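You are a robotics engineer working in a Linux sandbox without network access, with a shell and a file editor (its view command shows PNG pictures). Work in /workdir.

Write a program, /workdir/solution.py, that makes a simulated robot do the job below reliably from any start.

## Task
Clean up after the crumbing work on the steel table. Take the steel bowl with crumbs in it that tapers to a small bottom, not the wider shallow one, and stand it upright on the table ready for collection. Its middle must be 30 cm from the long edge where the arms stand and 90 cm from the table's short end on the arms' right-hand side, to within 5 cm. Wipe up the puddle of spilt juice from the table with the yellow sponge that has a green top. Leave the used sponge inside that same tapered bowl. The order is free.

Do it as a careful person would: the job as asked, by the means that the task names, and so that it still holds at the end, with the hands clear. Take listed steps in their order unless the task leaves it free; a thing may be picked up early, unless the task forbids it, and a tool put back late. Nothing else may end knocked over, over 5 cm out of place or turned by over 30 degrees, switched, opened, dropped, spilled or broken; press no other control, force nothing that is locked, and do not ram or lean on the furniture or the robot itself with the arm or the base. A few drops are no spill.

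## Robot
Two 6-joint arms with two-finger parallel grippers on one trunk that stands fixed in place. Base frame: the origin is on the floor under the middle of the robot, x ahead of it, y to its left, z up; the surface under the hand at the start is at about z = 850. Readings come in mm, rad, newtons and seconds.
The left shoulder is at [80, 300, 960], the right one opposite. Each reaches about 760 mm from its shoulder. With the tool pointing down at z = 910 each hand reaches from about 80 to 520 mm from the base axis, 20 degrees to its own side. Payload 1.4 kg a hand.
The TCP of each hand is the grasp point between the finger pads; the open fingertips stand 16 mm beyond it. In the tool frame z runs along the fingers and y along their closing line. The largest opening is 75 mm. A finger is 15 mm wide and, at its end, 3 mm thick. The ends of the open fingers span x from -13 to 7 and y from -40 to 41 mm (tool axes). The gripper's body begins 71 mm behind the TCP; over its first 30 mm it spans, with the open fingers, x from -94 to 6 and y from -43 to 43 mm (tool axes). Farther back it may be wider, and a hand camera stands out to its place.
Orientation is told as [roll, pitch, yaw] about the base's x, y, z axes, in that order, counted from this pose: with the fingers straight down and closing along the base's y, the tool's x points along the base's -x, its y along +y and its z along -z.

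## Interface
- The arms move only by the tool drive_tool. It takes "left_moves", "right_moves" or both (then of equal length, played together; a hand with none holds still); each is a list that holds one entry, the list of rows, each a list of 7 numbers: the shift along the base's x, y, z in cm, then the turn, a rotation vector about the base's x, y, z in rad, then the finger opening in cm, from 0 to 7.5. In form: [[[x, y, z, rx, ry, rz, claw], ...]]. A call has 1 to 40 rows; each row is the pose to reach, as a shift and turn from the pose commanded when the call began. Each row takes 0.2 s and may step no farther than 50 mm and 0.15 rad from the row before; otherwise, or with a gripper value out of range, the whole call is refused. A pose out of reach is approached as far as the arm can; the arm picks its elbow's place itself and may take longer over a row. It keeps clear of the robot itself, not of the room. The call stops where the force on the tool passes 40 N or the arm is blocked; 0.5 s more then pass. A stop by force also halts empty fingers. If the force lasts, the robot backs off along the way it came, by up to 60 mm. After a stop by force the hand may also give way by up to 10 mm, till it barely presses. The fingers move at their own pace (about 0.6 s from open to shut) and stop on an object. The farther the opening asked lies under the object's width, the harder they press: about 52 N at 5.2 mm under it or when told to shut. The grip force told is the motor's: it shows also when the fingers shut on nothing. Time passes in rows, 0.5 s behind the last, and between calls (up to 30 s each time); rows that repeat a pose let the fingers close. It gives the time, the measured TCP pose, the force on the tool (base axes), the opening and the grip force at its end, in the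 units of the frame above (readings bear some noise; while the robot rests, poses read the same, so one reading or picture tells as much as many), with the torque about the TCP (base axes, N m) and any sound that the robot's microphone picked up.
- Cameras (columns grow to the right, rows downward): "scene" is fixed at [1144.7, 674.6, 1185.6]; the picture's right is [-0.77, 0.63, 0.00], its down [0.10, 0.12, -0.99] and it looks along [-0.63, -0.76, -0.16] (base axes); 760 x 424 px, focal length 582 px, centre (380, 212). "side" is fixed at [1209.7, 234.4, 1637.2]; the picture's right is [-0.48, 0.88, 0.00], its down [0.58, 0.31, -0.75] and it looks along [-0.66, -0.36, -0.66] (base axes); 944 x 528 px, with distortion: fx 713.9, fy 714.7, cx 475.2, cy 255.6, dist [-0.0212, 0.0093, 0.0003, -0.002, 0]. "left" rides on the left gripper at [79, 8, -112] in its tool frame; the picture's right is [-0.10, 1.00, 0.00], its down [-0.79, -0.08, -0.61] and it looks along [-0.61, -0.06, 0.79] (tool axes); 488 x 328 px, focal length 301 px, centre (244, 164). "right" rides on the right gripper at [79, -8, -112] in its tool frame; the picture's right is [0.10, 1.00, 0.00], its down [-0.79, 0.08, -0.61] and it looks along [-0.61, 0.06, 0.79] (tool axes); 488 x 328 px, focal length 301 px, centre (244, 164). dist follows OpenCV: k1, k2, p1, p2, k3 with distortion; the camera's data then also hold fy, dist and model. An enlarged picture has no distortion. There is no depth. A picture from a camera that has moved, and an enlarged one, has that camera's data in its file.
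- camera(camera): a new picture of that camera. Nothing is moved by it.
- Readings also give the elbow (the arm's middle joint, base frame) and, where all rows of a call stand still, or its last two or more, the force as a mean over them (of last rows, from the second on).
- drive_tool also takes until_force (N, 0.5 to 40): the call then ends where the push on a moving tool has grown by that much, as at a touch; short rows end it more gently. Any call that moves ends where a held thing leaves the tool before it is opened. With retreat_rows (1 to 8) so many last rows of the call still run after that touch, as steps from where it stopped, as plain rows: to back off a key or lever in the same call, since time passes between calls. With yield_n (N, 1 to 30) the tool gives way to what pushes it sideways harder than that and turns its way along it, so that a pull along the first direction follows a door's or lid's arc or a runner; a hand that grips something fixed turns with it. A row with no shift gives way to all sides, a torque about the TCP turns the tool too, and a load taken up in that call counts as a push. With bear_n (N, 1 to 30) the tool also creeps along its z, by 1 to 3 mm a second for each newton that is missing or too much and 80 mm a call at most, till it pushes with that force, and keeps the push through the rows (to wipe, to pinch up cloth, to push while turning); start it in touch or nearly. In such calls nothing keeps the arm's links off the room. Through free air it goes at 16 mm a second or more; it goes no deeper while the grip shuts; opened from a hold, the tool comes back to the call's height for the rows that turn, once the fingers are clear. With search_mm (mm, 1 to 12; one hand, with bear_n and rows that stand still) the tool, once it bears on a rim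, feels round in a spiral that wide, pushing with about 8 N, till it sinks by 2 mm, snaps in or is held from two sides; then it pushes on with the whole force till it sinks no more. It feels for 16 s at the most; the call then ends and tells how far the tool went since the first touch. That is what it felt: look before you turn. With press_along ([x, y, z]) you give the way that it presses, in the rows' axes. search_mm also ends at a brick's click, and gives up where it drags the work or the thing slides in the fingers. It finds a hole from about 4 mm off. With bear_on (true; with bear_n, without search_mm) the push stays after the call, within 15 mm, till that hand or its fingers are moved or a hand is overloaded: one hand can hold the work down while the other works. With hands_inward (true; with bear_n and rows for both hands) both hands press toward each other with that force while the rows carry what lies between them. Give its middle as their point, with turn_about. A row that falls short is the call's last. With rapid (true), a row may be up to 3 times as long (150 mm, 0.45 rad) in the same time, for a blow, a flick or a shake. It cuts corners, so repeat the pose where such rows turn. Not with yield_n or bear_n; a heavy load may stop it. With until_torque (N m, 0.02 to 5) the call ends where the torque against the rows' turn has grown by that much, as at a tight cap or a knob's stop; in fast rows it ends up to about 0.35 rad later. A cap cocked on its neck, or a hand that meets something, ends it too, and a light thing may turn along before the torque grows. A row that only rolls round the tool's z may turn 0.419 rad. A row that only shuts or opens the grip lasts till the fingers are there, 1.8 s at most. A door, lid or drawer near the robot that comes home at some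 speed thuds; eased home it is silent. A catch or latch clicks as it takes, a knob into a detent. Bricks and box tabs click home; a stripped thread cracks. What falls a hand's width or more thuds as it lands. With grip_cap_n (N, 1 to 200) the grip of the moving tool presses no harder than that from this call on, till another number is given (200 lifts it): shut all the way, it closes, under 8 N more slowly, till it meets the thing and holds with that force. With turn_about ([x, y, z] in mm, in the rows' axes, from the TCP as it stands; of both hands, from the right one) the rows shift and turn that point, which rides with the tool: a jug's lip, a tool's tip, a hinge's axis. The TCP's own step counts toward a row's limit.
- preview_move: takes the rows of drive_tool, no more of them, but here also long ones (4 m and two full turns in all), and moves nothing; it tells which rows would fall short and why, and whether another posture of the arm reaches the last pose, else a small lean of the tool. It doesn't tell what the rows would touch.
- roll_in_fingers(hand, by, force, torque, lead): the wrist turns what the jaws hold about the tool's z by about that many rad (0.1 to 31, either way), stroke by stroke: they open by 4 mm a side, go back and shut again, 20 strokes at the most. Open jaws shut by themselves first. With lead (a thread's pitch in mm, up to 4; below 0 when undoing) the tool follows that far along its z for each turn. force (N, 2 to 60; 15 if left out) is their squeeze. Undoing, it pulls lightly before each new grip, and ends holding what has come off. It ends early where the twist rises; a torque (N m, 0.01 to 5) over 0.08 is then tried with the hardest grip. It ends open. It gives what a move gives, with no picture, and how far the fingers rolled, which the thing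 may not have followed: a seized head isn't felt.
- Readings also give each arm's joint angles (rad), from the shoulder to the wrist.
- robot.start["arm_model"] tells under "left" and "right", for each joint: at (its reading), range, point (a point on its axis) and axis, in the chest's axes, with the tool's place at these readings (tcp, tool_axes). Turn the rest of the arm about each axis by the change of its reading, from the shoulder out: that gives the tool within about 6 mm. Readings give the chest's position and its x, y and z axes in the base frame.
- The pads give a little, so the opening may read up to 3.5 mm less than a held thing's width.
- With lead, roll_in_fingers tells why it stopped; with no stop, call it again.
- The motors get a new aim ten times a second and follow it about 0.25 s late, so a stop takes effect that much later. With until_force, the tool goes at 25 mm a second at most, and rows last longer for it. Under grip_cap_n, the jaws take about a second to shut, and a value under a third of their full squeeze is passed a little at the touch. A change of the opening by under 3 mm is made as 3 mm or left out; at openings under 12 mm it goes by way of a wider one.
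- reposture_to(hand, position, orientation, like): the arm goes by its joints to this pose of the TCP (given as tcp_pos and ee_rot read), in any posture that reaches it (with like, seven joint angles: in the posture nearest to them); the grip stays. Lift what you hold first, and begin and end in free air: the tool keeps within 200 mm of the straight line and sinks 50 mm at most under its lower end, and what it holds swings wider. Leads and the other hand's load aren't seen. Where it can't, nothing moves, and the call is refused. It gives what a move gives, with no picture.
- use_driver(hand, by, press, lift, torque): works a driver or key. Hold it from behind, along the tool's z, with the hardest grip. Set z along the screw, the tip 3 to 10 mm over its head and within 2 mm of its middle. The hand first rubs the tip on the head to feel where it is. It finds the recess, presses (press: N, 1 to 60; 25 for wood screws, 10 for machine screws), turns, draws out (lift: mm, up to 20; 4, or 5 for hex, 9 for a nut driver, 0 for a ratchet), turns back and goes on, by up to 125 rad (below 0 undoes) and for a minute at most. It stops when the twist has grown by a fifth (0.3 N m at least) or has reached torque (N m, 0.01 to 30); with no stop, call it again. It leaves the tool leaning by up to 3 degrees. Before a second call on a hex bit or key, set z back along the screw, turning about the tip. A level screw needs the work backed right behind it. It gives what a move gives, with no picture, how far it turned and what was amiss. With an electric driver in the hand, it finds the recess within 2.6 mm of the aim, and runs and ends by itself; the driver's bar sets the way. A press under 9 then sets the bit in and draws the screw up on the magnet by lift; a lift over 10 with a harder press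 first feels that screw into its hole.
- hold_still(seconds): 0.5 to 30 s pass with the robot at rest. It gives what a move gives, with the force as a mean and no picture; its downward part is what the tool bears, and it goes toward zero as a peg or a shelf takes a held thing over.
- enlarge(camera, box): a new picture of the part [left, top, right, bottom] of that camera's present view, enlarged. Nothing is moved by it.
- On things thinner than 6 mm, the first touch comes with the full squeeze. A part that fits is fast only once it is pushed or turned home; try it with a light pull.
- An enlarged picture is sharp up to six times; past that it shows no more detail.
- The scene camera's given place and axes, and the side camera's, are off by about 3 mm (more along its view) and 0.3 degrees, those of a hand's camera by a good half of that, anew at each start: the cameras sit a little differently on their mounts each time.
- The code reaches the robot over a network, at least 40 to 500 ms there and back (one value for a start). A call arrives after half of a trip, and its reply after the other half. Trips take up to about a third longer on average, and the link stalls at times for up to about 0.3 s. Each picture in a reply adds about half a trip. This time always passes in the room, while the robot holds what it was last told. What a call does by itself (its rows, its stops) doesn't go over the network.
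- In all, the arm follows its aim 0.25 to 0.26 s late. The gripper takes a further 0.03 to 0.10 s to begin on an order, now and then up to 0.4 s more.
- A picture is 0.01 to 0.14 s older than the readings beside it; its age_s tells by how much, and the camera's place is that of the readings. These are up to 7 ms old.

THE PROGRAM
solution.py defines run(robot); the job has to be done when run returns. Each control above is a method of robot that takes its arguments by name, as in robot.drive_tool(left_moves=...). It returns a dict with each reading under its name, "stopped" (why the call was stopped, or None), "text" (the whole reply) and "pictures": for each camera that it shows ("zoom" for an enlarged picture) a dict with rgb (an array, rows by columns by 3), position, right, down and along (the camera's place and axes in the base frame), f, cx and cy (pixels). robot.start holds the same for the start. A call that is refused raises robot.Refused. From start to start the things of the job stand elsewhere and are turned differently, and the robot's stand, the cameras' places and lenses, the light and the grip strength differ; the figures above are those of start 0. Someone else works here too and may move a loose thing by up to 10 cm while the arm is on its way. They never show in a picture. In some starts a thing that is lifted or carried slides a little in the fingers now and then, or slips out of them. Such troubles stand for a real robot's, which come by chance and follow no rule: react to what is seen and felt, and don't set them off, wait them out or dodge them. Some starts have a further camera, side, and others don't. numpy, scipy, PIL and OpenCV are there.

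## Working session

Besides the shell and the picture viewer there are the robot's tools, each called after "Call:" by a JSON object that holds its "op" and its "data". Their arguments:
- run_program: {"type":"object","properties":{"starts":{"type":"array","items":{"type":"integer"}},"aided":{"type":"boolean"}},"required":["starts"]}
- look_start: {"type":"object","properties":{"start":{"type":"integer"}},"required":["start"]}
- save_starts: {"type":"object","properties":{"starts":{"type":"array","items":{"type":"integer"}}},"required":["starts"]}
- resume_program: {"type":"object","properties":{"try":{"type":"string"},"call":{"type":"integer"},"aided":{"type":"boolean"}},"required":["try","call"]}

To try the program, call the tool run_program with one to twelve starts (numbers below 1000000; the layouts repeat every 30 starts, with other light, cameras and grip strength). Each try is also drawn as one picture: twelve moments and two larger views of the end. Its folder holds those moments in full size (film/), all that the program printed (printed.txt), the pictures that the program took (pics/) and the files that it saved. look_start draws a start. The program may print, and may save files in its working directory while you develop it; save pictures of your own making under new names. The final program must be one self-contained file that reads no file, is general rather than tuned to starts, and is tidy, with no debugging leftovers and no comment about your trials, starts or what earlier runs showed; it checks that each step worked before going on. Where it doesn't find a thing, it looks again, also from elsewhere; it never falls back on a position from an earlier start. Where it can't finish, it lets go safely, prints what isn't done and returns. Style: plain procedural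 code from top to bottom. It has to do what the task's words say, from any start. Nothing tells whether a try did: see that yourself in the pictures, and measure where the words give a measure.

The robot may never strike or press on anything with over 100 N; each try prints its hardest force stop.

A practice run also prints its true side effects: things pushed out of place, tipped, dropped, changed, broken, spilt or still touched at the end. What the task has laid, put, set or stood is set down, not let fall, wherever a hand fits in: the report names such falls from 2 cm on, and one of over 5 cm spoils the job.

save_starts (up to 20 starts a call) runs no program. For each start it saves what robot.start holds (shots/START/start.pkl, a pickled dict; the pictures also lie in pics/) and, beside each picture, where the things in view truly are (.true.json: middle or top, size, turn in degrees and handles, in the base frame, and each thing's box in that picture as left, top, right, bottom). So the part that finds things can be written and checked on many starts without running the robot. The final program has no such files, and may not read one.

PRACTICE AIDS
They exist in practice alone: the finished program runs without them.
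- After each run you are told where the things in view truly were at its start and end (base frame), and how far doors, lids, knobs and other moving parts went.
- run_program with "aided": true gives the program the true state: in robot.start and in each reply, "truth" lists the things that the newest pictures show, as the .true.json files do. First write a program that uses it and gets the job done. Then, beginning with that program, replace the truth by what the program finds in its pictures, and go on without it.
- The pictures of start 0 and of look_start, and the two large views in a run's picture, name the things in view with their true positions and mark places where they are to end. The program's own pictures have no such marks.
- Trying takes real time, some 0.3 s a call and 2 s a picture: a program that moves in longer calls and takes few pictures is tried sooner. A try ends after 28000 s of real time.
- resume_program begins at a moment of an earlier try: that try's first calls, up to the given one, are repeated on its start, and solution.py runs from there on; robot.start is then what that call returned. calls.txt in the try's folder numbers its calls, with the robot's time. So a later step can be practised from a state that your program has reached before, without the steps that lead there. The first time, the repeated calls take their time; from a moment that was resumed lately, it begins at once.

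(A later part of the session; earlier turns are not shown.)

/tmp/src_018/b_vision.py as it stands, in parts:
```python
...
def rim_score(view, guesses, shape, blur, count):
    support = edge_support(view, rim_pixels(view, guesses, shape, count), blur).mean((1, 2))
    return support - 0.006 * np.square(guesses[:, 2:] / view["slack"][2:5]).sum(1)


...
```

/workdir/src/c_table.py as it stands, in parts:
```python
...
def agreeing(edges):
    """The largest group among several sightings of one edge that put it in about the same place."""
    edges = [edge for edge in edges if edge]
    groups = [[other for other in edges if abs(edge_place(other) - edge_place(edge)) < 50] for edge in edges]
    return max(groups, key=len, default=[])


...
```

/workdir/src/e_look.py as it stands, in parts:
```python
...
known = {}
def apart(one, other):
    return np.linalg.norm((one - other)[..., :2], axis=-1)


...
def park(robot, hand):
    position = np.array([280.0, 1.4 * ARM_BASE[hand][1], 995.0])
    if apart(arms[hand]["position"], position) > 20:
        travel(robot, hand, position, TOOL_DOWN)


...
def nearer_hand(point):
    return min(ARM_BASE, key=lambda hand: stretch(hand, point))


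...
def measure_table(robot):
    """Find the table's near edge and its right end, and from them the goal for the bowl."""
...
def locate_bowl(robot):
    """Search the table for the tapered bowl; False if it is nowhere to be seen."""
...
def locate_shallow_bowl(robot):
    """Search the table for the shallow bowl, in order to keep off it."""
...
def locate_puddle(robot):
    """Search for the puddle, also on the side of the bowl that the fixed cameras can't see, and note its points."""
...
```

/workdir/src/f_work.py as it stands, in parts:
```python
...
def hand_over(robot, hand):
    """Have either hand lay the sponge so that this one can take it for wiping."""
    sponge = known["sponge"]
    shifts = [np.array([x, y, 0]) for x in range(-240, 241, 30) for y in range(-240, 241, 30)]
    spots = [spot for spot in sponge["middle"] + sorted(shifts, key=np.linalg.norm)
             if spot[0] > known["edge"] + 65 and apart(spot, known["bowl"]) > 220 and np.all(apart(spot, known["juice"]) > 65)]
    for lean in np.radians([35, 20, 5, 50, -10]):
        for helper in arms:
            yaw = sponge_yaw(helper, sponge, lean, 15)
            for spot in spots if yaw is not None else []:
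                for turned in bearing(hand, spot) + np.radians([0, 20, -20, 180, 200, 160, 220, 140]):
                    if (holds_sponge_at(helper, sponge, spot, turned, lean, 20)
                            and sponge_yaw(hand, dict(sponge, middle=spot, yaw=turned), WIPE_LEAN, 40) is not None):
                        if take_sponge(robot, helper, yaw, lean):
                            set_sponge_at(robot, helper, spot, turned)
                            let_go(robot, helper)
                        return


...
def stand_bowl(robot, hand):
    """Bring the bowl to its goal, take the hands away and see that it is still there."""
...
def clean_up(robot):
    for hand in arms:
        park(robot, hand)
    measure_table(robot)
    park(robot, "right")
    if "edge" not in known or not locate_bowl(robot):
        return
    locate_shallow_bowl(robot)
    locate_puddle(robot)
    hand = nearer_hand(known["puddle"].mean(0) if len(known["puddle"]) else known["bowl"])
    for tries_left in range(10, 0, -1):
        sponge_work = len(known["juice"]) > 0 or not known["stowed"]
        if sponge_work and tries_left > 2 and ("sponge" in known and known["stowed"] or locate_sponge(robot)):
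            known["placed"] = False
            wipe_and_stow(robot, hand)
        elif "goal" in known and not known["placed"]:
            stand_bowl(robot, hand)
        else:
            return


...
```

```bash
cd /workdir; cat src/a_motion.py src/b_vision.py
```

```text
import cv2
import numpy as np
from scipy import ndimage, optimize
from scipy.spatial.transform import Rotation

GOAL_FROM_EDGE, GOAL_FROM_END = 300.0, 900.0
TABLE_Z = 850.0
UP = np.array([0.0, 0.0, 1.0])
TOOL_DOWN = np.diag([-1.0, 1.0, -1.0])
ARM_BASE = {"left": np.array([60.0, 300.0]), "right": np.array([60.0, -300.0])}
SHOULDER_OUT, SHOULDER_Z = 20.0, 960.0
UPPER_ARM, FOREARM, WRIST_LINK, ELBOW_BEND = 264.0, 252.2, 73.7, 0.2402
WRIST_TO_TCP = np.array([44.5, 0.0, 166.5])
JOINT_LOW = np.array([-2.4, -1.0, 0.55, -1.48, -1.4, -2.0])
JOINT_HIGH = np.array([2.4, 1.9, 2.75, 1.5, 1.4, 2.0])
JOINT_LAG = np.array([0.0035, 0.0105, 0.007, 0.0075, 0.0065, 0.006])
OPEN = 75.0

arms = {}


def turn(vector):
    return Rotation.from_rotvec(vector).as_matrix()


def turn_between(start, end):
    return Rotation.from_matrix(end @ start.T).as_rotvec()


def heading(yaw):
    return np.array([np.cos(yaw), np.sin(yaw), 0.0])


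def bearing(hand, point):
    x, y = point[:2] - ARM_BASE[hand]
    return np.arctan2(y, x)


def stretch(hand, point):
    return np.linalg.norm(point[:2] - ARM_BASE[hand])


def tool_axes(yaw, lean, roll=0.0, side=0.0):
    """Axes of a tool whose fingers lean from straight down towards the heading yaw."""
    return Rotation.from_euler("ZYX", [yaw, -lean, side]).as_matrix() @ TOOL_DOWN @ turn([0, 0, roll])


def joints_of(hand, position, axes):
    """The six joint angles for a tool pose; an arm that is too short comes out stretched."""
    wrist = position - axes @ WRIST_TO_TCP
    yaw = bearing(hand, wrist)
    fingers = turn([0, 0, -yaw]) @ axes[:, 2]
    side, lean = np.arcsin(np.clip(fingers[1], -1, 1)), np.arctan2(fingers[0], -fingers[2])
    rest = tool_axes(yaw, lean, 0, side).T @ axes
    out = stretch(hand, wrist) - SHOULDER_OUT - WRIST_LINK * np.sin(lean)
    up = wrist[2] - SHOULDER_Z + WRIST_LINK * np.cos(lean)
    fold = np.arccos(np.clip((out**2 + up**2 - UPPER_ARM**2 - FOREARM**2) / (2 * UPPER_ARM * FOREARM), -1, 1))
    shoulder = np.arctan2(out, up) - np.arctan2(FOREARM * np.sin(fold), UPPER_ARM + FOREARM * np.cos(fold))
    elbow = fold + ELBOW_BEND
    return np.array([yaw, shoulder, elbow, np.pi - shoulder - elbow - lean, side, np.arctan2(rest[1, 0], rest[0, 0])])


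def pose_of(hand, joints):
    yaw, shoulder, elbow, pitch, side, roll = joints
    fore, lean = shoulder + elbow - ELBOW_BEND, np.pi - shoulder - elbow - pitch
    out = SHOULDER_OUT + UPPER_ARM * np.sin(shoulder) + FOREARM * np.sin(fore) + WRIST_LINK * np.sin(lean)
    up = SHOULDER_Z + UPPER_ARM * np.cos(shoulder) + FOREARM * np.cos(fore) - WRIST_LINK * np.cos(lean)
    axes = tool_axes(yaw, lean, roll, side)
    return np.append(ARM_BASE[hand], up) + out * heading(yaw) + axes @ WRIST_TO_TCP, axes


def reaches(hand, position, axes):
    joints = joints_of(hand, position, axes)
    return bool(np.all(joints > JOINT_LOW) and np.all(joints < JOINT_HIGH))


def note(reply):
    """Keep the readings of a reply."""
    for hand, arm in arms.items():
        if hand + "_tcp_pos" in reply:
            arm["position"] = np.array(reply[hand + "_tcp_pos"], float)
            arm["axes"] = Rotation.from_euler("xyz", reply[hand + "_ee_rot"]).as_matrix() @ TOOL_DOWN
            arm["width"] = reply[hand + "_width"]
            arm["angles"] = list(reply[hand + "_joint angles"])
    return reply


def send(robot, hand, aims, **options):
    """Command the poses one row each; False if the robot ended the move early."""
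    arm = arms[hand]
    poses = [arm["aim"]]
    for position, axes in aims:
        last_position, last_axes = poses[-1]
        swing = turn_between(last_axes, axes)
        steps = int(max(np.linalg.norm(position - last_position) / 48, np.linalg.norm(swing) / 0.145)) + 1
        poses += [(last_position + (position - last_position) * k / steps, turn(swing * k / steps) @ last_axes)
                  for k in range(1, steps + 1)]
    for first in range(1, len(poses), 40):
        origin, origin_axes = poses[first - 1]
        part = poses[first:first + 40]
        rows = [[*((p - origin) / 10).tolist(), *turn_between(origin_axes, a).tolist(), arm["claw"] / 10] for p, a in part]
        reply = note(robot.drive_tool(**{hand + "_moves": [rows]}, **options))
        arm["aim"] = part[-1]
        if reply["stopped"] or "out of reach" in reply["text"]:
            arm.update({"aim": (arm["position"], arm["axes"]), "aim known": False, "sag": 0.0})
            return False
    return True


def move(robot, hand, *poses, pace=35.0, sag=0.0):
    """Take the tool through the poses on straight lines; False if the robot ended the move early.

    Each joint is aimed ahead by its friction lag, and by the sag that a load gives it.
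    """
    arm = arms[hand]
    start = arm["position"]
    path = [joints_of(hand, start, arm["axes"])]
    for position, axes in poses:
        begin, end = path[-1], joints_of(hand, position, axes)
        steps = int(max(np.linalg.norm(position - start) / pace, np.abs(end - begin).max() / 0.11)) + 2
        for k in range(1, steps + 1):
            share = k / steps - 0.6 * np.sin(2 * np.pi * k / steps) / (2 * np.pi)
            joints = begin + share * (end - begin)
            on_line = (start + share * (position - start), pose_of(hand, joints)[1])
            path.append(joints_of(hand, *on_line) if reaches(hand, *on_line) else joints)
        start = position
    push, aims = np.zeros(6), []
    for k in range(1, len(path)):
        push = np.clip(push + (path[k] - path[k - 1]) / 0.003, -1, 1)
        ahead = push * JOINT_LAG + arm["sag"] + (sag - arm["sag"]) * k / (len(path) - 1)
        aims.append(pose_of(hand, path[k] + ahead))
    arm["sag"] = sag
    return send(robot, hand, aims)


def set_claw(robot, hand, opening, **options):
    arms[hand]["claw"] = opening
    return send(robot, hand, [arms[hand]["aim"]] * 3, **options)


def find_aim(robot, hand):
    """Make the commanded pose known again by naming it outright; the hand is in free air."""
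    arm = arms[hand]
    position, axes = pose_of(hand, np.clip(joints_of(hand, arm["position"], arm["axes"]), JOINT_LOW, JOINT_HIGH))
    try:
        note(robot.reposture_to(hand=hand, position=position.tolist(), like=arm["angles"],
                                orientation=Rotation.from_matrix(axes @ TOOL_DOWN).as_euler("xyz").tolist()))
        arm["aim"], arm["aim known"] = (position, axes), True
    except robot.Refused:
        pass


def wake(robot):
    for hand in ARM_BASE:
        arms[hand] = {"claw": OPEN, "aim known": False, "sag": 0.0, "offsets": np.zeros(6)}
    note(robot.start if "left_tcp_pos" in robot.start else robot.hold_still(seconds=0.5))
    for arm in arms.values():
        arm["aim"] = arm["home"] = (arm["position"], arm["axes"])


# Cameras. A view's error is six numbers: how far its pivot truly lies from where it is read, and
# how far it is truly turned about that pivot. A hand camera's pivot is the TCP.

HAND_SLACK = np.array([4.0, 4.0, 4.0, 0.02, 0.02, 0.02])
FIXED_SLACK = np.array([3.0, 3.0, 3.0, 0.005, 0.005, 0.005])
JOINT_SLACK = np.array([0.02, 0.04, 0.045, 0.06, 0.03, 0.04])
chance = np.random.default_rng(0)


def pose_error(hand, position, axes, offsets):
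    joints = joints_of(hand, position, axes)
    (position, axes), (true_position, true_axes) = pose_of(hand, joints), pose_of(hand, joints + offsets)
    return np.r_[true_position - position, turn_between(axes, true_axes)]


def joint_error(view, offsets):
    """The error of a hand's view if the joints are that far off, the TCP reading nearly true in the home pose."""
    at_home = pose_error(view["hand"], *arms[view["hand"]]["home"], offsets)
    return pose_error(view["hand"], view["pivot"], view["axes"], offsets) - np.r_[0.8 * at_home[:3], 0, 0, 0]


def make_view(picture, hand=None):
    view = dict(picture, error=np.zeros(6), hand=hand, free=np.ones(picture["rgb"].shape[:2], bool),
                slack=HAND_SLACK if hand else FIXED_SLACK, blur=4.0 if hand else max(2.0, picture["f"] / 500),
                pivot=arms[hand]["position"] if hand else np.array(picture["position"]))
    if hand:
        view["axes"] = arms[hand]["axes"]
        gap = arms[hand]["width"] / 2
        finger = np.array([(x, gap + y, z) for x, y, z in [
            (-14, -2, 18), (9, -2, 18), (-14, 5, 18), (9, 5, 18), (9, -2, -60), (9, 27, -45), (9, 29, -72),
            (-94, -2, -55), (-94, 14, -55), (-45, -2, -18)]])
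        body = np.array([(x, y, z) for x in (-94, 8) for y in (-70, 70) for z in (-58, -85)])
        for part in (finger, finger * [1, -1, 1], body):
            view["free"] &= ~silhouette(view, view["pivot"] + part @ view["axes"].T, 3)
        view["error"] = joint_error(view, arms[hand]["offsets"])
    return view


def project(view, points, error=None):
    """Array coordinates (column, row) of points; with a stack of errors, points is a stack of sets."""
    error = view["error"] if error is None else error
    if np.any(error):
        points = view["pivot"] + (points - view["pivot"] - error[..., None, :3]) @ turn(error[..., 3:])
    seen = (points - view["position"]) @ np.array([view["right"], view["down"], view["along"]]).T
    depth = np.maximum(seen[..., 2], 1e-3)
    x, y = np.clip(seen[..., 0] / depth, -9, 9), np.clip(seen[..., 1] / depth, -9, 9)
    if "dist" in view:
        k1, k2, p1, p2, k3 = view["dist"]
        r = x * x + y * y
        bend = 1 + r * (k1 + r * (k2 + r * k3))
        x, y = x * bend + 2 * p1 * x * y + p2 * (r + 2 * x * x), y * bend + p1 * (r + 2 * y * y) + 2 * p2 * x * y
    pixels = np.stack([view["cx"] - 0.5 + view["f"] * x, view["cy"] - 0.5 + view.get("fy", view["f"]) * y], -1)
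    return np.clip(pixels, -8000, 8000)


def eye(view):
    return view["pivot"] + view["error"][:3] + turn(view["error"][3:]) @ (view["position"] - view["pivot"])


def unproject(view, pixels, height):
    """Where the rays through these pixels meet the level plane at that height."""
    lens = np.array([[view["f"], 0, view["cx"] - 0.5], [0, view.get("fy", view["f"]), view["cy"] - 0.5], [0, 0, 1]])
    flat = cv2.undistortPoints(np.array(pixels, float).reshape(-1, 1, 2), lens, np.array(view.get("dist", np.zeros(5))))[:, 0]
    rays = (flat[:, :1] * view["right"] + flat[:, 1:] * view["down"] + view["along"]) @ turn(view["error"][3:]).T
    return eye(view) + rays * (height - eye(view)[2]) / np.minimum(rays[:, 2:], -1e-3)


def sample(image, pixels):
    """Bilinear values of an image at pixels, zero outside it."""
    flat = pixels.reshape(-1, 2).astype(np.float32)
    padded = np.zeros((-(-len(flat) // 1000) * 1000, 2), np.float32)
    padded[:len(flat)] = flat
    values = cv2.remap(image.astype(np.float32, copy=False), padded.reshape(-1, 1000, 2), None, cv2.INTER_LINEAR)
    return values.reshape(len(padded), -1)[:len(flat)].reshape(pixels.shape[:-1] + image.shape[2:])


def silhouette(view, points, grow=0):
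    mask = np.zeros(view["rgb"].shape[:2], np.uint8)
    cv2.fillConvexPoly(mask, cv2.convexHull(np.round(project(view, points)).astype(np.int32)), 1)
    return cv2.dilate(mask, np.ones((2 * grow + 1, 2 * grow + 1), np.uint8)) > 0


def edge_field(view, blur):
    """Edge strength (0 to 1) times the doubled angle of the edge, so that its polarity drops out."""
    fields = view.setdefault("edges", {})
    if not fields:
        shade = cv2.GaussianBlur(np.log(view["rgb"].astype(np.float32) + 12), (0, 0), 0.8)
        gy, gx = np.gradient(shade, axis=(0, 1))
        doubled = np.dstack([(gx * gx - gy * gy).mean(2), (2 * gx * gy).mean(2)])
        size = np.sqrt(np.linalg.norm(doubled, axis=2)) + 1e-6
        floor = 0.012 + 2 * np.percentile(size, 30)
        strength = (size / np.hypot(cv2.dilate(size, np.ones((3, 3), np.uint8)), floor)) ** 3 * view["free"]
        fields[0] = doubled * (strength / size**2)[..., None].astype(np.float32)
    if blur not in fields:
        fields[blur] = cv2.GaussianBlur(fields[0], (0, 0), blur) * np.sqrt(1 + blur**2)
    return fields[blur]


def edge_support(view, outline, blur):
    """How well each point of outlines (pixels, on the last but one axis) lies along an edge."""
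    along = np.gradient(outline, axis=-2)
    x, y = along[..., 0], along[..., 1]
    field = sample(edge_field(view, blur), outline)
    return (field[..., 0] * (y * y - x * x) - field[..., 1] * 2 * x * y) / (x * x + y * y + 1e-9)


def climb(score, start, spread, rounds=8, count=300):
    """Maximise a score of many parameter sets at once by drawing them ever closer round the best."""
    best, middle, scatter = start, start, spread if np.ndim(spread) == 2 else np.diag(np.square(spread))
    for _ in range(rounds):
        tries = np.vstack([best, chance.multivariate_normal(middle, scatter, count, check_valid="ignore")])
        top = tries[np.argsort(-score(tries))[:count // 8]]
        scatter = 0.25 * scatter + 0.75 * (top - middle).T @ (top - middle) / len(top)
        best, middle = top[0], top.mean(0)
    return best, scatter


# The bowls

RIM_RADIUS, RIM_HEIGHT, MOUTH_RADIUS = 104.0, 60.5, 92.0
TAPERED = [(RIM_RADIUS, RIM_HEIGHT), (MOUTH_RADIUS, RIM_HEIGHT)]
SHALLOW = [(115.3, 50.5), (107.0, 50.5)]


def circles(shape, count=64):
    angles = np.arange(count) * 2 * np.pi / count
    return np.array([np.stack([r * np.cos(angles), r * np.sin(angles), np.full(count, TABLE_Z + h)], 1) for r, h in shape])


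def guess_error(view, guess):
    """A guess is x and y of a thing, then what is to be added to the view's error in height and attitude."""
    zero = np.zeros(guess.shape[:-1] + (1,))
    return view["error"] + np.concatenate([zero, zero, guess[..., 2:5], zero], -1)


def rim_pixels(view, guesses, shape, count):
    points = circles(shape, count).reshape(-1, 3) + guesses[:, None, :3] * [1, 1, 0]
    return project(view, points, guess_error(view, guesses)).reshape(len(guesses), len(shape), count, 2)


def rim_score(view, guesses, shape, blur, count):
    support = edge_support(view, rim_pixels(view, guesses, shape, count), blur).mean((1, 2))
    return support - 0.006 * np.square(guesses[:, 2:] / view["slack"][2:5]).sum(1)


def rim_guesses(view, low, high, shape, apart, number):
    """The most likely guesses for a bowl with its middle between the corners low and high."""
    count = int(np.clip(np.prod(np.subtract(high, low)) / (3 if view["hand"] else 12), 4000, 60000))
    guesses = np.hstack([chance.uniform(low, high, (count, 2)), chance.normal(0, view["slack"][2:5], (count, 3))])
    scores = np.concatenate([rim_score(view, part, shape, view["blur"], 24) for part in np.array_split(guesses, count // 4000)])
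    best = []
    for _ in range(number):
        best.append(guesses[np.argmax(scores)])
        scores[np.linalg.norm(guesses[:, :2] - best[-1][:2], axis=1) < apart] = -9
    return best


def fit_rim(view, near, within, shape=TAPERED):
    """The best match for a bowl's flange with its middle within that distance of a place."""
    def score(guesses, blur, count):
        return rim_score(view, guesses, shape, blur, count) - (np.abs(guesses[:, :2] - near[:2]).max(1) > within + 10)

    found = []
    for guess in rim_guesses(view, near[:2] - within, near[:2] + within, shape, 12, 10):
        scatter = np.r_[8, 8, view["slack"][2:5] * 0.5]
        for blur in (view["blur"], view["blur"] / 2, 0):
            guess, scatter = climb(lambda tries: score(tries, blur, 48), guess, scatter, 6, 200)
            scatter = scatter * 3
        found.append(guess)
    guess = found[np.argmax(score(np.array(found), 0, 160))]
    guess, _ = climb(lambda tries: score(tries, 0, 160), guess, np.r_[1, 1, view["slack"][2:5] * 0.15])
    pixels = rim_pixels(view, guess[None], shape, 160)[0]
    visible = sample(view["free"], pixels) > 0.5
    return {"middle": np.append(guess[:2], TABLE_Z), "error": guess_error(view, guess),
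            "match": edge_support(view, pixels, 0)[visible].sum() / max(visible.sum(), 0.55 * visible.size)}
```

```bash
cd /workdir; cat src/c_table.py src/d_sponge.py src/e_look.py; cat dev/build.sh
```

```text
# The table

def find_edge(view, axis, inside, outside, span):
    """The first long straight edge of the table top on the way from inside to outside along a base axis.

    It is sought over a span of the other axis. Gives the view, the axis and the pixels of its ends, or None.
    """
    run = np.linspace(*span, 120)
    places = np.arange(inside, outside, -1.5)
    slopes = np.linspace(-0.18, 0.18, 91) if view["hand"] else np.linspace(-0.04, 0.04, 33)
    lines = np.full((len(places), len(slopes), len(run), 3), TABLE_Z)
    lines[..., axis] = places[:, None, None] + slopes[:, None] * (run - run.mean())
    lines[..., 1 - axis] = run
    pixels = project(view, lines)
    length = np.linalg.norm(np.gradient(pixels, axis=2), axis=3) * (sample(view["free"], pixels) > 0.9)
    evidence = edge_support(view, pixels, 0) * length
    support = evidence.sum(2) / np.maximum(length.sum(2), 130)
    strong = np.flatnonzero(support.max(1) > (0.33 if view["hand"] else 0.25))
    if len(strong) == 0:
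        return None
    near = support[strong[0]:strong[0] + 8]
    place, slope = np.unravel_index(np.argmax(near), near.shape)
    share = np.cumsum(np.maximum(evidence[strong[0] + place, slope], 0))
    return view, axis, pixels[strong[0] + place, slope, np.searchsorted(share, share[-1] * np.array([0.1, 0.9]))]


def edge_place(edge):
    view, axis, pixels = edge
    return np.median(unproject(view, np.linspace(*pixels, 3), TABLE_Z)[:, axis])


def agreeing(edges):
    """The largest group among several sightings of one edge that put it in about the same place."""
    edges = [edge for edge in edges if edge]
    groups = [[other for other in edges if abs(edge_place(other) - edge_place(edge)) < 50] for edge in edges]
    return max(groups, key=len, default=[])


def fit_corner(edges):
    """The table's near right corner and its yaw, fitted along with the arms' joint offsets and each view's own error.

    A view that doesn't square with the others is left out.
    """
    views = list({id(view): view for view, _, _ in edges}.values())

    def misfit(guess):
        corner, gaps = np.append(guess[:2], TABLE_Z), [guess[2:3] / 0.02, guess[3:]]
        offsets = dict(zip(arms, guess[3:15].reshape(2, 6) * JOINT_SLACK))
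        for view, error in zip(views, guess[15:].reshape(-1, 6)):
            view["error"] = error * FIXED_SLACK + (joint_error(view, offsets[view["hand"]]) if view["hand"] else 0)
        for view, axis, pixels in edges:
            normal = np.cross(corner - eye(view), heading(guess[2] + (1 - axis) * np.pi / 2))
            rays = unproject(view, pixels, TABLE_Z) - eye(view)
            gaps.append(view["f"] * (rays @ normal) / np.linalg.norm(rays, axis=1) / np.linalg.norm(normal))
        return np.concatenate(gaps)

    rough = [np.median([edge_place(edge) for edge in edges if edge[1] == axis]) for axis in (0, 1)]
    fit = optimize.least_squares(misfit, np.r_[rough, np.zeros(13 + 6 * len(views))], loss="soft_l1", f_scale=2.0, x_scale="jac")
    strain = np.linalg.norm(fit.x[15:].reshape(-1, 6), axis=1)
    others = [edge for edge in edges if edge[0] is not views[np.argmax(strain)]]
    if strain.max() > 2.2 and all(sum(edge[1] == axis for edge in others) > 1 for axis in (0, 1)):
        return fit_corner(others)
    for arm, offsets in zip(arms.values(), fit.x[3:15].reshape(2, 6)):
        arm["offsets"] = offsets * JOINT_SLACK
    return np.append(fit.x[:2], TABLE_Z), fit.x[2]


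# The sponge and the juice

SPONGE_SIZE = np.array([93.7, 64.0, 31.5])
SPONGE_PAD, SPONGE_ROUNDING = 8.0, 9.0
SPONGE_RESTS = (0.0, np.pi / 2, np.pi)
JUICE_GRID = 2.0


def tints(view):
    """How much redder than green, and greener than blue, each pixel is than the bare steel."""
    if "tints" not in view:
        shade = np.log(cv2.GaussianBlur(view["rgb"].astype(np.float32), (0, 0), 1.0) + 12)
        tint = shade[..., :2] - shade[..., 1:]
        lit = view["free"] & (shade.mean(2) > np.percentile(shade.mean(2), 40))
        grey = lit & (tint[..., 1] < np.percentile(tint[lit][:, 1], 20) + 0.12)
        view["tints"] = np.moveaxis(tint - np.median(tint[grey], 0), 2, 0)
    return view["tints"]


def sponge_colours(view):
    """For green and for yellow: 1 where a pixel has that colour, -1 where not, 0 where the hand is in the way."""
    red, warm = tints(view)
    green = np.clip((-red - 0.11) / 0.05, -1, 1)
    yellow = np.clip(np.minimum(warm - 0.42, 1.5 * (warm - 1.6 * red - 0.1)) / 0.1, -1, 1)
    return green * view["free"], np.minimum(yellow, -green) * view["free"]


def sponge_parts(rest):
    """Corner points of the green pad and of the yellow body of a sponge that lies rolled by rest about its length."""
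    angles = (np.arange(4)[:, None] + [0.02, 0.35, 0.65, 0.98]).ravel() * np.pi / 2
    arc = np.stack([np.cos(angles), np.sin(angles)], 1)
    outline = np.sign(arc) * (SPONGE_SIZE[:2] / 2 - SPONGE_ROUNDING) + SPONGE_ROUNDING * arc
    top = SPONGE_SIZE[2] / 2
    parts = np.array([[(x, y, z) for x, y in outline for z in levels]
                      for levels in ((top - SPONGE_PAD, top), (-top, top - SPONGE_PAD))]) @ turn([rest, 0, 0]).T
    return parts + [0, 0, TABLE_Z - parts[..., 2].min()]


def sponge_scores(view, colours, origin, guesses, rest):
    """Pixels that agree less pixels that don't, for guesses of x, y, the view's error (as for a bowl) and yaw."""
    parts = sponge_parts(rest)
    spin = turn(guesses[:, 5:] * UP)
    points = parts.reshape(-1, 3) @ spin.transpose(0, 2, 1) + guesses[:, None, :3] * [1, 1, 0]
    pixels = np.round((project(view, points, guess_error(view, guesses)) - origin) * 8).astype(np.int32)
    pad_in_front = np.sum((eye(view) - points[:, 0]) * (spin @ turn([rest, 0, 0])[:, 2]), 1) > 0
    scores = []
    for outlines, in_front in zip(pixels.reshape(len(guesses), 2, -1, 2), pad_in_front):
        masks = np.zeros((2, *colours[0].shape), np.uint8)
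        for part in (1, 0) if in_front else (0, 1):
            hull = cv2.convexHull(outlines[part])
            cv2.fillConvexPoly(masks[part], hull, 1, shift=3)
            cv2.fillConvexPoly(masks[1 - part], hull, 0, shift=3)
        scores.append(sum(cv2.mean(colour, mask)[0] * cv2.countNonZero(mask) for colour, mask in zip(colours, masks)))
    return np.array(scores)


def find_sponge(view, low, high, rests=SPONGE_RESTS):
    """The sponge as it lies on the table with its middle between the corners low and high, or None."""
    green, yellow = sponge_colours(view)
    coloured = cv2.morphologyEx(((green > 0) | (yellow > 0.9)).astype(np.uint8), cv2.MORPH_OPEN, np.ones((3, 3), np.uint8))
    count, labels, boxes, middles = cv2.connectedComponentsWithStats(cv2.dilate(coloured, np.ones((3, 3), np.uint8)))
    spots = unproject(view, middles, TABLE_Z + 22)
    areas = boxes[:, 4] * np.sum(np.square(spots - eye(view)), 1) / view["f"] ** 2
    greens = areas * ndimage.mean(green > 0, labels, np.arange(count))
    greens[np.any(spots[:, :2] < low, 1) | np.any(spots[:, :2] > high, 1) | (areas < 700) | (areas > 60000)] = 0
    blob = 1 + np.argmax(np.append(greens[1:], 0))
    if blob == count or greens[blob] < 100:
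        return None
    left, top, width, height, _ = boxes[blob]
    pad = int(25 * view["f"] / np.linalg.norm(spots[blob] - eye(view)))
    origin = np.maximum([left - pad, top - pad], 0)
    window = np.s_[origin[1]:top + height + pad, origin[0]:left + width + pad]
    colours = [np.ascontiguousarray(green[window]), 0.5 * yellow[window]]
    full = sum(np.maximum(colour, 0)[labels[window] == blob].sum() for colour in colours)
    slack, doubt = view["slack"][2:5], 0.002 if view["hand"] else 0.03

    def score(guesses, rest):
        return sponge_scores(view, colours, origin, guesses, rest) / full - doubt * np.square(guesses[:, 2:5] / slack).sum(1)

    def refine(guess, rest, spread, rounds):
        guess, _ = climb(lambda tries: score(tries, rest), guess, spread, rounds, 140)
        return score(guess[None], rest)[0], rest, guess

    fits = []
    for _ in range(4):
        rough = []
        for rest in rests:
            guesses = chance.normal(np.r_[spots[blob, :2], 0, 0, 0, 0], np.r_[10, 10, slack / 2, 9], (500, 6))
            rough.append(refine(guesses[np.argmax(score(guesses, rest))], rest, np.r_[6, 6, slack, 0.2], 6))
        _, rest, guess = max(rough, key=lambda fit: fit[0])
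        fits.append(refine(guess, rest, np.r_[3, 3, slack / 2, 0.05], 16))
        if fits[-1][0] > 0.9:
            break
    match, rest, guess = max(fits, key=lambda fit: fit[0])
    if match < 0.45:
        return None
    _, width, height = np.abs(turn([rest, 0, 0]) @ SPONGE_SIZE)
    return {"middle": np.append(guess[:2], TABLE_Z), "yaw": guess[5], "rest": rest, "width": width, "height": height,
            "error": guess_error(view, guess), "match": match}


def sponge_in_bowl(view, bowl):
    """Whether the sponge shows within the bowl's rim without standing out over it."""
    view["error"] = bowl["error"]
    green, yellow = sponge_colours(view)
    coloured = ndimage.binary_opening((green > 0.5) | (yellow > 0.9), iterations=2)
    rim = silhouette(view, circles(TAPERED)[0] + bowl["middle"] * [1, 1, 0])
    labels, _ = ndimage.label(coloured)
    sponge = np.isin(labels, labels[rim & coloured & (green > 0.5)])
    return (sponge & rim).sum() > max(0.015 * rim.sum(), 3 * (sponge & ~rim).sum())


def bowl_body(middle, shape=TAPERED):
    radius, height = shape[0]
    return circles([(radius + 10, height + 5), (radius - 25, -5)], 24).reshape(-1, 3) + middle * [1, 1, 0]


def find_juice(view, low, high, bowls, least):
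    """The patches of juice of at least that area between the corners low and high, each as a grid of table points."""
    red, warm = tints(view)
    green, yellow = sponge_colours(view)
    bare = view["free"] & ~ndimage.binary_dilation((green > 0.9) | (yellow > 0.9), iterations=3)
    for body in bowls:
        if np.all((body - eye(view)) @ view["along"] > 0):
            bare &= ~silhouette(view, body, 3)
    wet = bare & (red > 0.08) & (warm > 0.4 * red) & (warm < 1.8 * red) & (view["rgb"].max(2) > 50)
    grid = np.stack(np.meshgrid(*(np.arange(a, b, JUICE_GRID) for a, b in zip(low, high)), [TABLE_Z]), -1)[:, :, 0]
    wet = sample(ndimage.binary_opening(wet, np.ones((2, 2))), project(view, grid)) > 0.5
    labels, _ = ndimage.label(ndimage.binary_dilation(wet, iterations=3))
    areas = np.bincount(labels[wet]) * JUICE_GRID**2
    return [grid[wet & (labels == label)] for label in np.flatnonzero(areas >= least)]


# Finding things

REACH_LOW, REACH_HIGH = np.array([200.0, -750.0]), np.array([900.0, 750.0])
TRAVEL_Z = 985.0
NO_POINTS = np.zeros((0, 3))
fixed_views = {}
known = {}


def apart(one, other):
    return np.linalg.norm((one - other)[..., :2], axis=-1)


def look(robot, camera):
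    picture = robot.camera(camera=camera)["pictures"][camera]
    return make_view(picture, camera if camera in arms else None)


def look_closely(robot, camera, point, radius):
    """An enlarged picture of a fixed camera round a point, or None if the point is out of its view."""
    view = fixed_views[camera]
    size, middle = np.array(view["rgb"].shape[1::-1]), project(view, point)
    if np.any(middle < 0) or np.any(middle > size):
        return None
    half = np.minimum(size / size[0] * radius * view["f"] / np.linalg.norm(point - eye(view)), size / 2)
    middle = np.clip(middle, half, size - half)
    box = np.r_[middle - half, middle + half].round().astype(int).tolist()
    return make_view(robot.enlarge(camera=camera, box=box)["pictures"]["zoom"])


def raised(hand, position, axes, height):
    """The pose lifted to that height, and drawn in as far as the arm needs for it."""
    position = np.append(position[:2], max(position[2], height))
    for _ in range(30):
        if joints_of(hand, position, axes)[2] > JOINT_LOW[2]:
            break
        position = position - 5 * heading(bearing(hand, position))
    return position, axes


def travel(robot, hand, position, axes, height=TRAVEL_Z):
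    """Go to a pose by way of the free air over the things on the table."""
    arm = arms[hand]
    way = []
    if arm["position"][2] < height - 15:
        way.append(raised(hand, arm["position"], arm["axes"], height))
    if not arm["aim known"]:
        if way:
            move(robot, hand, way.pop())
        find_aim(robot, hand)
    if position[2] < height - 15:
        way.append(raised(hand, position, axes, height))
    return move(robot, hand, *way, (position, axes), pace=45)


def park(robot, hand):
    position = np.array([280.0, 1.4 * ARM_BASE[hand][1], 995.0])
    if apart(arms[hand]["position"], position) > 20:
        travel(robot, hand, position, TOOL_DOWN)


def use(robot, hand):
    """Get the other hand out of this one's way."""
    park(robot, "left" if hand == "right" else "right")


def look_over(robot, hand, point):
    """A hand's view of a point, taken from above and with the point just off the fingertips."""
    use(robot, hand)
    yaw = bearing(hand, point)
    for lean in np.radians(np.arange(20, 52, 2)):
        axes = tool_axes(yaw, lean)
        lens = axes @ [79, 0, -112]
        position = point - lens - (1000 + lens[2] - point[2]) * np.tan(lean + 0.45) * heading(yaw)
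        position[2] = 1000
        if reaches(hand, position, axes):
            travel(robot, hand, position, axes)
            break
    return look(robot, hand)


def nearer_hand(point):
    return min(ARM_BASE, key=lambda hand: stretch(hand, point))


def search_views(robot, likely=()):
    """Ever more views of the table: from the fixed cameras, then from the hands, beginning at the likely points."""
    for camera in fixed_views:
        fixed_views[camera] = look(robot, camera)
        yield camera, fixed_views[camera]
    sweep = [np.array([x, y, TABLE_Z]) for y in (-150, -400, 150, 400) for x in (420, 620)]
    for point in [*likely, *sweep]:
        hand = nearer_hand(point)
        yield hand, look_over(robot, hand, point)


def measure_table(robot):
    """Find the table's near edge and its right end, and from them the goal for the bowl."""
    fronts = [find_edge(look(robot, camera), 0, 480, 170, (-600, 550)) for camera in fixed_views]
    for hand, base in ARM_BASE.items():
        fronts.append(find_edge(look(robot, hand), 0, 480, 170, 1.4 * base[1] + np.array([-200, 200])))
    fronts, ends = agreeing(fronts), []
    if not fronts:
        return
    near = known["edge"] = np.median([edge_place(edge) for edge in fronts])
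    for back, y, yaw in ((70, -680, -0.45), (100, -745, -0.1), (100, -620, -0.1), (90, -720, -0.8), (50, -560, -0.45)):
        travel(robot, "right", *raised("right", np.array([near - back, y, 975]), tool_axes(yaw, 0.47), 975))
        ends.append(find_edge(look(robot, "right"), 1, y + 150, y - 300, (near + 10, near + 420)))
    ends = agreeing(ends)
    for end in ends:
        fronts.append(find_edge(end[0], 0, near + 70, near - 70, edge_place(end) + np.array([20, 300])))
    if ends:
        corner, yaw = fit_corner(ends + [edge for edge in fronts if edge])
        known["edge"], known["goal"] = corner[0], corner + turn([0, 0, yaw]) @ [GOAL_FROM_EDGE, GOAL_FROM_END, 0]


def tapered_bowl(view, near, within):
    """The middle of the tapered bowl near a place; None if there is none, or if the shallow bowl fits better."""
    if view:
        bowl = fit_rim(view, near, within)
        if bowl["match"] > (0.38 if view["hand"] else 0.27):
            if bowl["match"] > fit_rim(view, bowl["middle"], 60 if view["hand"] else 110, SHALLOW)["match"]:
                return bowl["middle"]
    return None


def watch_bowl(robot):
    """The middle of the tapered bowl as a fixed camera sees it near its last known place, or None."""
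    for camera in fixed_views:
        middle = tapered_bowl(look_closely(robot, camera, known["bowl"] + 40 * UP, 240), known["bowl"], 125)
        if middle is not None:
            return middle
    return None


def likely_rims(view, shape, number):
    """Fits of a bowl's flange, best first, anywhere in a fixed camera's view or in the middle of a hand's."""
    if view["hand"]:
        return [fit_rim(view, unproject(view, [view["cx"], view["cy"] - 40], TABLE_Z + RIM_HEIGHT)[0], 150, shape)]
    fits = [fit_rim(view, guess, 50, shape) for guess in rim_guesses(view, REACH_LOW, REACH_HIGH, shape, 110, number)]
    return sorted(fits, key=lambda fit: -fit["match"])


def locate_bowl(robot):
    """Search the table for the tapered bowl; False if it is nowhere to be seen."""
    for camera, view in search_views(robot, [known["bowl"]] if "bowl" in known else []):
        for fit in likely_rims(view, TAPERED, 5)[:3]:
            closer = view if view["hand"] else look_closely(robot, camera, fit["middle"] + 40 * UP, 170)
            middle = tapered_bowl(closer, fit["middle"], 50)
            if middle is not None:
                known["bowl"] = middle
                return True
    return False


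def locate_shallow_bowl(robot):
    """Search the table for the shallow bowl, in order to keep off it."""
    other = bowl_body(known["bowl"])
    for camera, view in search_views(robot, [known["bowl"] + (0, y, 0) for y in (-380, 380)]):
        view["free"] &= ~silhouette(view, other, 3)
        best = likely_rims(view, SHALLOW, 12)[0]
        closer = None if view["hand"] else look_closely(robot, camera, best["middle"] + 40 * UP, 200)
        if closer:
            closer["free"] &= ~silhouette(closer, other, 3)
            best = fit_rim(closer, best["middle"], 130, SHALLOW)
        if best["match"] > (0.34 if view["hand"] else 0.24):
            known["shallow"] = best["middle"]
            return


def bowl_bodies():
    return [bowl_body(known[name], shape) for name, shape in (("bowl", TAPERED), ("shallow", SHALLOW)) if name in known]


def locate_sponge(robot):
    """Search the table for the sponge; False if it is nowhere to be seen."""
    for camera, view in search_views(robot, [known["sponge"]["middle"]] if "sponge" in known else []):
        sponge = find_sponge(view, (known["edge"] - 40, REACH_LOW[1]), REACH_HIGH)
        if sponge and camera in fixed_views:
            view = look_closely(robot, camera, sponge["middle"] + 15 * UP, 170)
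            sponge = view and find_sponge(view, sponge["middle"][:2] - 80, sponge["middle"][:2] + 80)
        if sponge:
            known["sponge"] = sponge
            return True
    return False


def largest_puddle(view):
    return max(find_juice(view, (known["edge"] + 35, -600), (800, 600), bowl_bodies(), 250), key=len, default=None)


def locate_puddle(robot):
    """Search for the puddle, also on the side of the bowl that the fixed cameras can't see, and note its points."""
    hand = nearer_hand(known["bowl"])
    for _, view in search_views(robot, [known["bowl"] - 130 * heading(bearing(hand, known["bowl"]))]):
        glimpse = largest_puddle(view)
        if glimpse is not None:
            points = largest_puddle(look_over(robot, nearer_hand(glimpse.mean(0)), glimpse.mean(0)))
            if points is not None:
                known["puddle"] = known["juice"] = points
                return


def wet_points(robot, hand):
    """The juice that the hand sees in and round the puddle's place."""
    puddle = known["puddle"]
    view = look_over(robot, hand, puddle.mean(0))
    low, high = np.maximum(puddle.min(0)[:2] - 70, (known["edge"] + 35, -np.inf)), puddle.max(0)[:2] + 70
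    return np.vstack([NO_POINTS, *find_juice(view, low, high, bowl_bodies(), 40)])
#!/bin/bash
cd /workdir; (cat src/[a-z]_*.py dev/spy.py; echo "HIDE=${1:-True}"; [ -n "$2" ] && cat $2) > solution.py; python -c "import solution"
```

```bash
cd /workdir; cp -r src /tmp/src_020; python - <<'E'
import re
def rep(f, old, new):
    s=open(f).read(); assert s.count(old)==1,(f,old,s.count(old)); open(f,'w').write(s.replace(old,new))
rep('src/f_work.py','''    measure_table(robot)
    park(robot, "right")
    if "edge" not in known or not locate_bowl(robot):
        return
    locate_shallow_bowl(robot)
    locate_puddle(robot)
''','''    measure_table(robot)
    if "goal" not in known:
        measure_table(robot)
    if "edge" not in known or not locate_bowl(robot):
        return
    locate_shallow_bowl(robot)
    locate_puddle(robot)
    if len(known["puddle"]) == 0 and "goal" in known:
        stand_bowl(robot, nearer_hand(known["bowl"]))
        locate_puddle(robot)
''')
rep('src/e_look.py','''    ends = agreeing(ends)
''','''    park(robot, "right")
    ends = agreeing(ends)
''')
rep('src/b_vision.py','''    flat = cv2.undistortPoints(np.array(pixels, float).reshape(-1, 1, 2), lens, np.array(view.get("dist", np.zeros(5))))[:, 0]
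''','''    bend = np.array(view.get("dist", np.zeros(5)))
    flat = cv2.undistortPoints(np.array(pixels, float).reshape(-1, 1, 2), lens, bend)[:, 0]
''')
rep('src/b_vision.py','''    scores = np.concatenate([rim_score(view, part, shape, view["blur"], 24) for part in np.array_split(guesses, count // 4000)])
''','''    parts = np.array_split(guesses, count // 4000)
    scores = np.concatenate([rim_score(view, part, shape, view["blur"], 24) for part in parts])
''')
rep('src/c_table.py','''    fit = optimize.least_squares(misfit, np.r_[rough, np.zeros(13 + 6 * len(views))], loss="soft_l1", f_scale=2.0, x_scale="jac")
''','''    first_guess = np.r_[rough, np.zeros(13 + 6 * len(views))]
    fit = optimize.least_squares(misfit, first_guess, loss="soft_l1", f_scale=2.0, x_scale="jac")
''')
rep('src/f_work.py','''    spots = [spot for spot in sponge["middle"] + sorted(shifts, key=np.linalg.norm)
             if spot[0] > known["edge"] + 65 and apart(spot, known["bowl"]) > 220 and np.all(apart(spot, known["juice"]) > 65)]
''','''    spots = [spot for spot in sponge["middle"] + sorted(shifts, key=np.linalg.norm) if spot[0] > known["edge"] + 65
             and apart(spot, known["bowl"]) > 220 and np.all(apart(spot, known["juice"]) > 65)]
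''')
E
awk 'length>125{print FILENAME": "FNR": "length}' src/*.py; dev/build.sh False; cat dev/spy.py; cat dev/odd.py
```

```text
# ---- development wrapper ----
import pickle as _pk, time as _tm, sys as _sy
LOG=[]; TRUTH={}; MOVES=[]
np.set_printoptions(precision=1,suppress=True,linewidth=200)
def where():
    f=_sy._getframe(2); n=[]
    while f:
        if f.f_code.co_name not in ('g','w','run','job','<module>','look','look_closely','<listcomp>','send','_run') and f.f_globals is globals(): n.append(f.f_code.co_name)
        f=f.f_back
    return '<'.join(n[:3])
class Spy:
    def __init__(s,r,hide=False):
        s._r=r; s.Refused=r.Refused; s.start=dict(r.start); s.last=dict(r.start); s.n=0
        if hide and 'pictures' in r.start: s.start['pictures']={k:v for k,v in r.start['pictures'].items() if k!='side'}
        if r.start.get('pictures'): LOG.append(('start',dict(r.start)))
        s._t(r.start)
    def _t(s,r):
        for t in r.get('truth') or []: TRUTH[t['name'].split()[0]]=t
    def __getattr__(s,n):
        f=getattr(s._r,n)
        def g(**k):
            r=f(**k); s.last.update(r); s._t(r); s.n+=1
            if r.get('pictures'): LOG.append((where(),dict(s.last,truth=list(TRUTH.values()),call=(n,k),n=s.n)))
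            if 'time' in r and 'left_tcp_pos' in r:
                h='left' if 'left_moves' in k or k.get('hand')=='left' else 'right'
                MOVES.append(f"{s.n} t{r['time']:.1f} {where()} {h} {np.array(r[h+'_tcp_pos'])} rot{np.degrees(r[h+'_ee_rot'])} F{np.array(r[h+'_contact_force'])} w{r[h+'_width']} g{r[h+'_gripper_force']}")
            extra=[l for l in r['text'].split('\n') if not l.startswith(('left_','right_','chest','time','taken','stops so far')) and 'joints allow' not in l and 'f, cx' not in l]
            if r['stopped'] or extra: print('   !',s.n,n,where(),r['stopped'],str(extra)[:200])
            return r
        return g
def savelog():
    for t,s in LOG:
        for p in s['pictures'].values():
            for k in [k for k in p if k not in ('rgb','position','right','down','along','f','cx','cy','fy','dist','age_s')]: del p[k]
    _pk.dump(LOG,open('log.pkl','wb'))
def T(n): return np.array(TRUTH[n]['centre']) if n in TRUTH else np.zeros(3)
def brief(x):
    if isinstance(x,dict): return '{'+' '.join(f'{k}={brief(np.r_[v[2],np.degrees(v[3:5])] if k=="error" else np.degrees(v) if k in("yaw","lean") else v)}' for k,v in x.items() if k not in('grip','width','height'))+'}'
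    if isinstance(x,np.ndarray): return str(x[:2] if x.shape==(3,) and x[2]==850 else x) if x.ndim<2 else f'{len(x)}pts@{x.mean(0)[:2] if len(x) else 0}'
    if isinstance(x,(float,np.floating)): return f'{x:.2f}'
    if isinstance(x,(tuple,list)): return '('+','.join(brief(v) for v in x)+')'
    return str(x)
def trace(name,extra=lambda *a:''):
    f=globals()[name]
    def w(*a,**k):
        r=f(*a,**k); print(f'{SPY[0].n} t{SPY[0].last.get("time",0):.0f}',name,*[x for x in a if isinstance(x,str)],brief(r),extra(*a)); return r
    globals()[name]=w
SPY=[]
def tb(*a): return f"true {T('tapered')[:2]} tilt {TRUTH.get('tapered',{}).get('tilt')}" if TRUTH else ''
def ts(*a): return f"true {T('sponge')}" if TRUTH else ''
def kb(*n): return ' '.join(f'{k}={brief(known.get(k))}' for k in n)
def traces():
    trace('measure_table',lambda *a: kb('edge','goal')+(f" true {T('large')[:2]-(311,170)+(300,900)}" if TRUTH else ''))
    for n in ('locate_bowl','face_bowl'): trace(n,lambda *a: kb('bowl','stowed')+' '+tb())
    for n in ('locate_sponge','take_sponge'): trace(n,lambda *a: kb('sponge')+' '+ts())
    trace('locate_shallow_bowl',lambda *a: kb('shallow')+(f" true {T('large')[:2]}" if TRUTH else ''))
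    trace('wet_points',lambda *a: 'true %s'%(T('large')[:2]-(311,170)+(197,652))); trace('bowl_shift',tb); trace('sponge_between_fingers'); trace('watch_bowl',tb)
    for n in ('locate_puddle',): trace(n,lambda *a: kb('juice') if len(known['juice']) else 'dry')
    for n in ('choose_spot','wipe','hand_over','set_sponge_at'): trace(n)
    trace('bear_along',lambda r,h,p: f"miss {arms[h]['position']-p[-1][0]} sag {np.degrees(arms[h]['sag'])} w{arms[h]['width']}")
_run=run
def run(robot):
    import io,contextlib
    robot=Spy(robot,HIDE); SPY.append(robot); traces(); t0=_tm.process_time(); out=io.StringIO()
    try:
        with contextlib.redirect_stdout(out): _run(robot)
    finally:
        savelog(); open('moves.txt','w').write('\n'.join(MOVES)); open('trace.txt','w').write(out.getvalue())
        print(out.getvalue().split('\n')[-2],f'cpu {_tm.process_time()-t0:.0f}s stops',out.getvalue().count('   !'))
# anomalies and margins of dev runs
import glob,re,sys,numpy as np
def vec(s): return np.array([float(x) for x in s.split()])[:2]
for pat in sys.argv[1:]:
  for d in sorted(glob.glob(f'/workdir/runs/{pat}_start*'),key=lambda d:int(d.split('start')[-1])):
    L=open(d+'/trace.txt').read().split('\n'); fm=[];odd=[];fe=[];prev=None
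    for l in L:
        if 'measure_table' in l: g=vec(re.search(r'goal=\[(.*?)\]',l)[1]); tg=vec(re.search(r'true \[(.*?)\]',l)[1])
        elif 'face_bowl' in l and 'middle' in l:
            fm.append(float(re.search(r'match=([\d.]+)',l)[1])); t=vec(re.search(r'true \[(.*?)\]',l)[1]); fe.append(int(np.linalg.norm(vec(re.search(r'middle=\[(.*?)\]',l)[1])-t)))
            if 'watched=None' in l: odd.append('unwatched')
        elif 'False' in l and 'stowed=False' not in l or '!' in l or ('face_bowl' in l): odd.append(re.sub(r' +',' ',l)[:60])
        elif 'bowl_shift' in l and '[0. 0. 0.]' not in l: odd.append(re.sub(r' +',' ',l)[:50])
        if 'locate_bowl' in l: t0=vec(re.search(r'true \[(.*?)\]',l)[1]); odd+=['relocate']*(prev is not None); prev=t0
    F=[np.linalg.norm(np.array([float(x) for x in re.search(r'F\[(.*?)\]',l)[1].split()])) for l in open(d+'/moves.txt')]
    print(d.split('_start')[-1],'goal',(g-tg).round(),'final',np.linalg.norm(t-tg).round(),'match',min(fm),'fit',fe,'Fmax',round(max(F)),odd)
```

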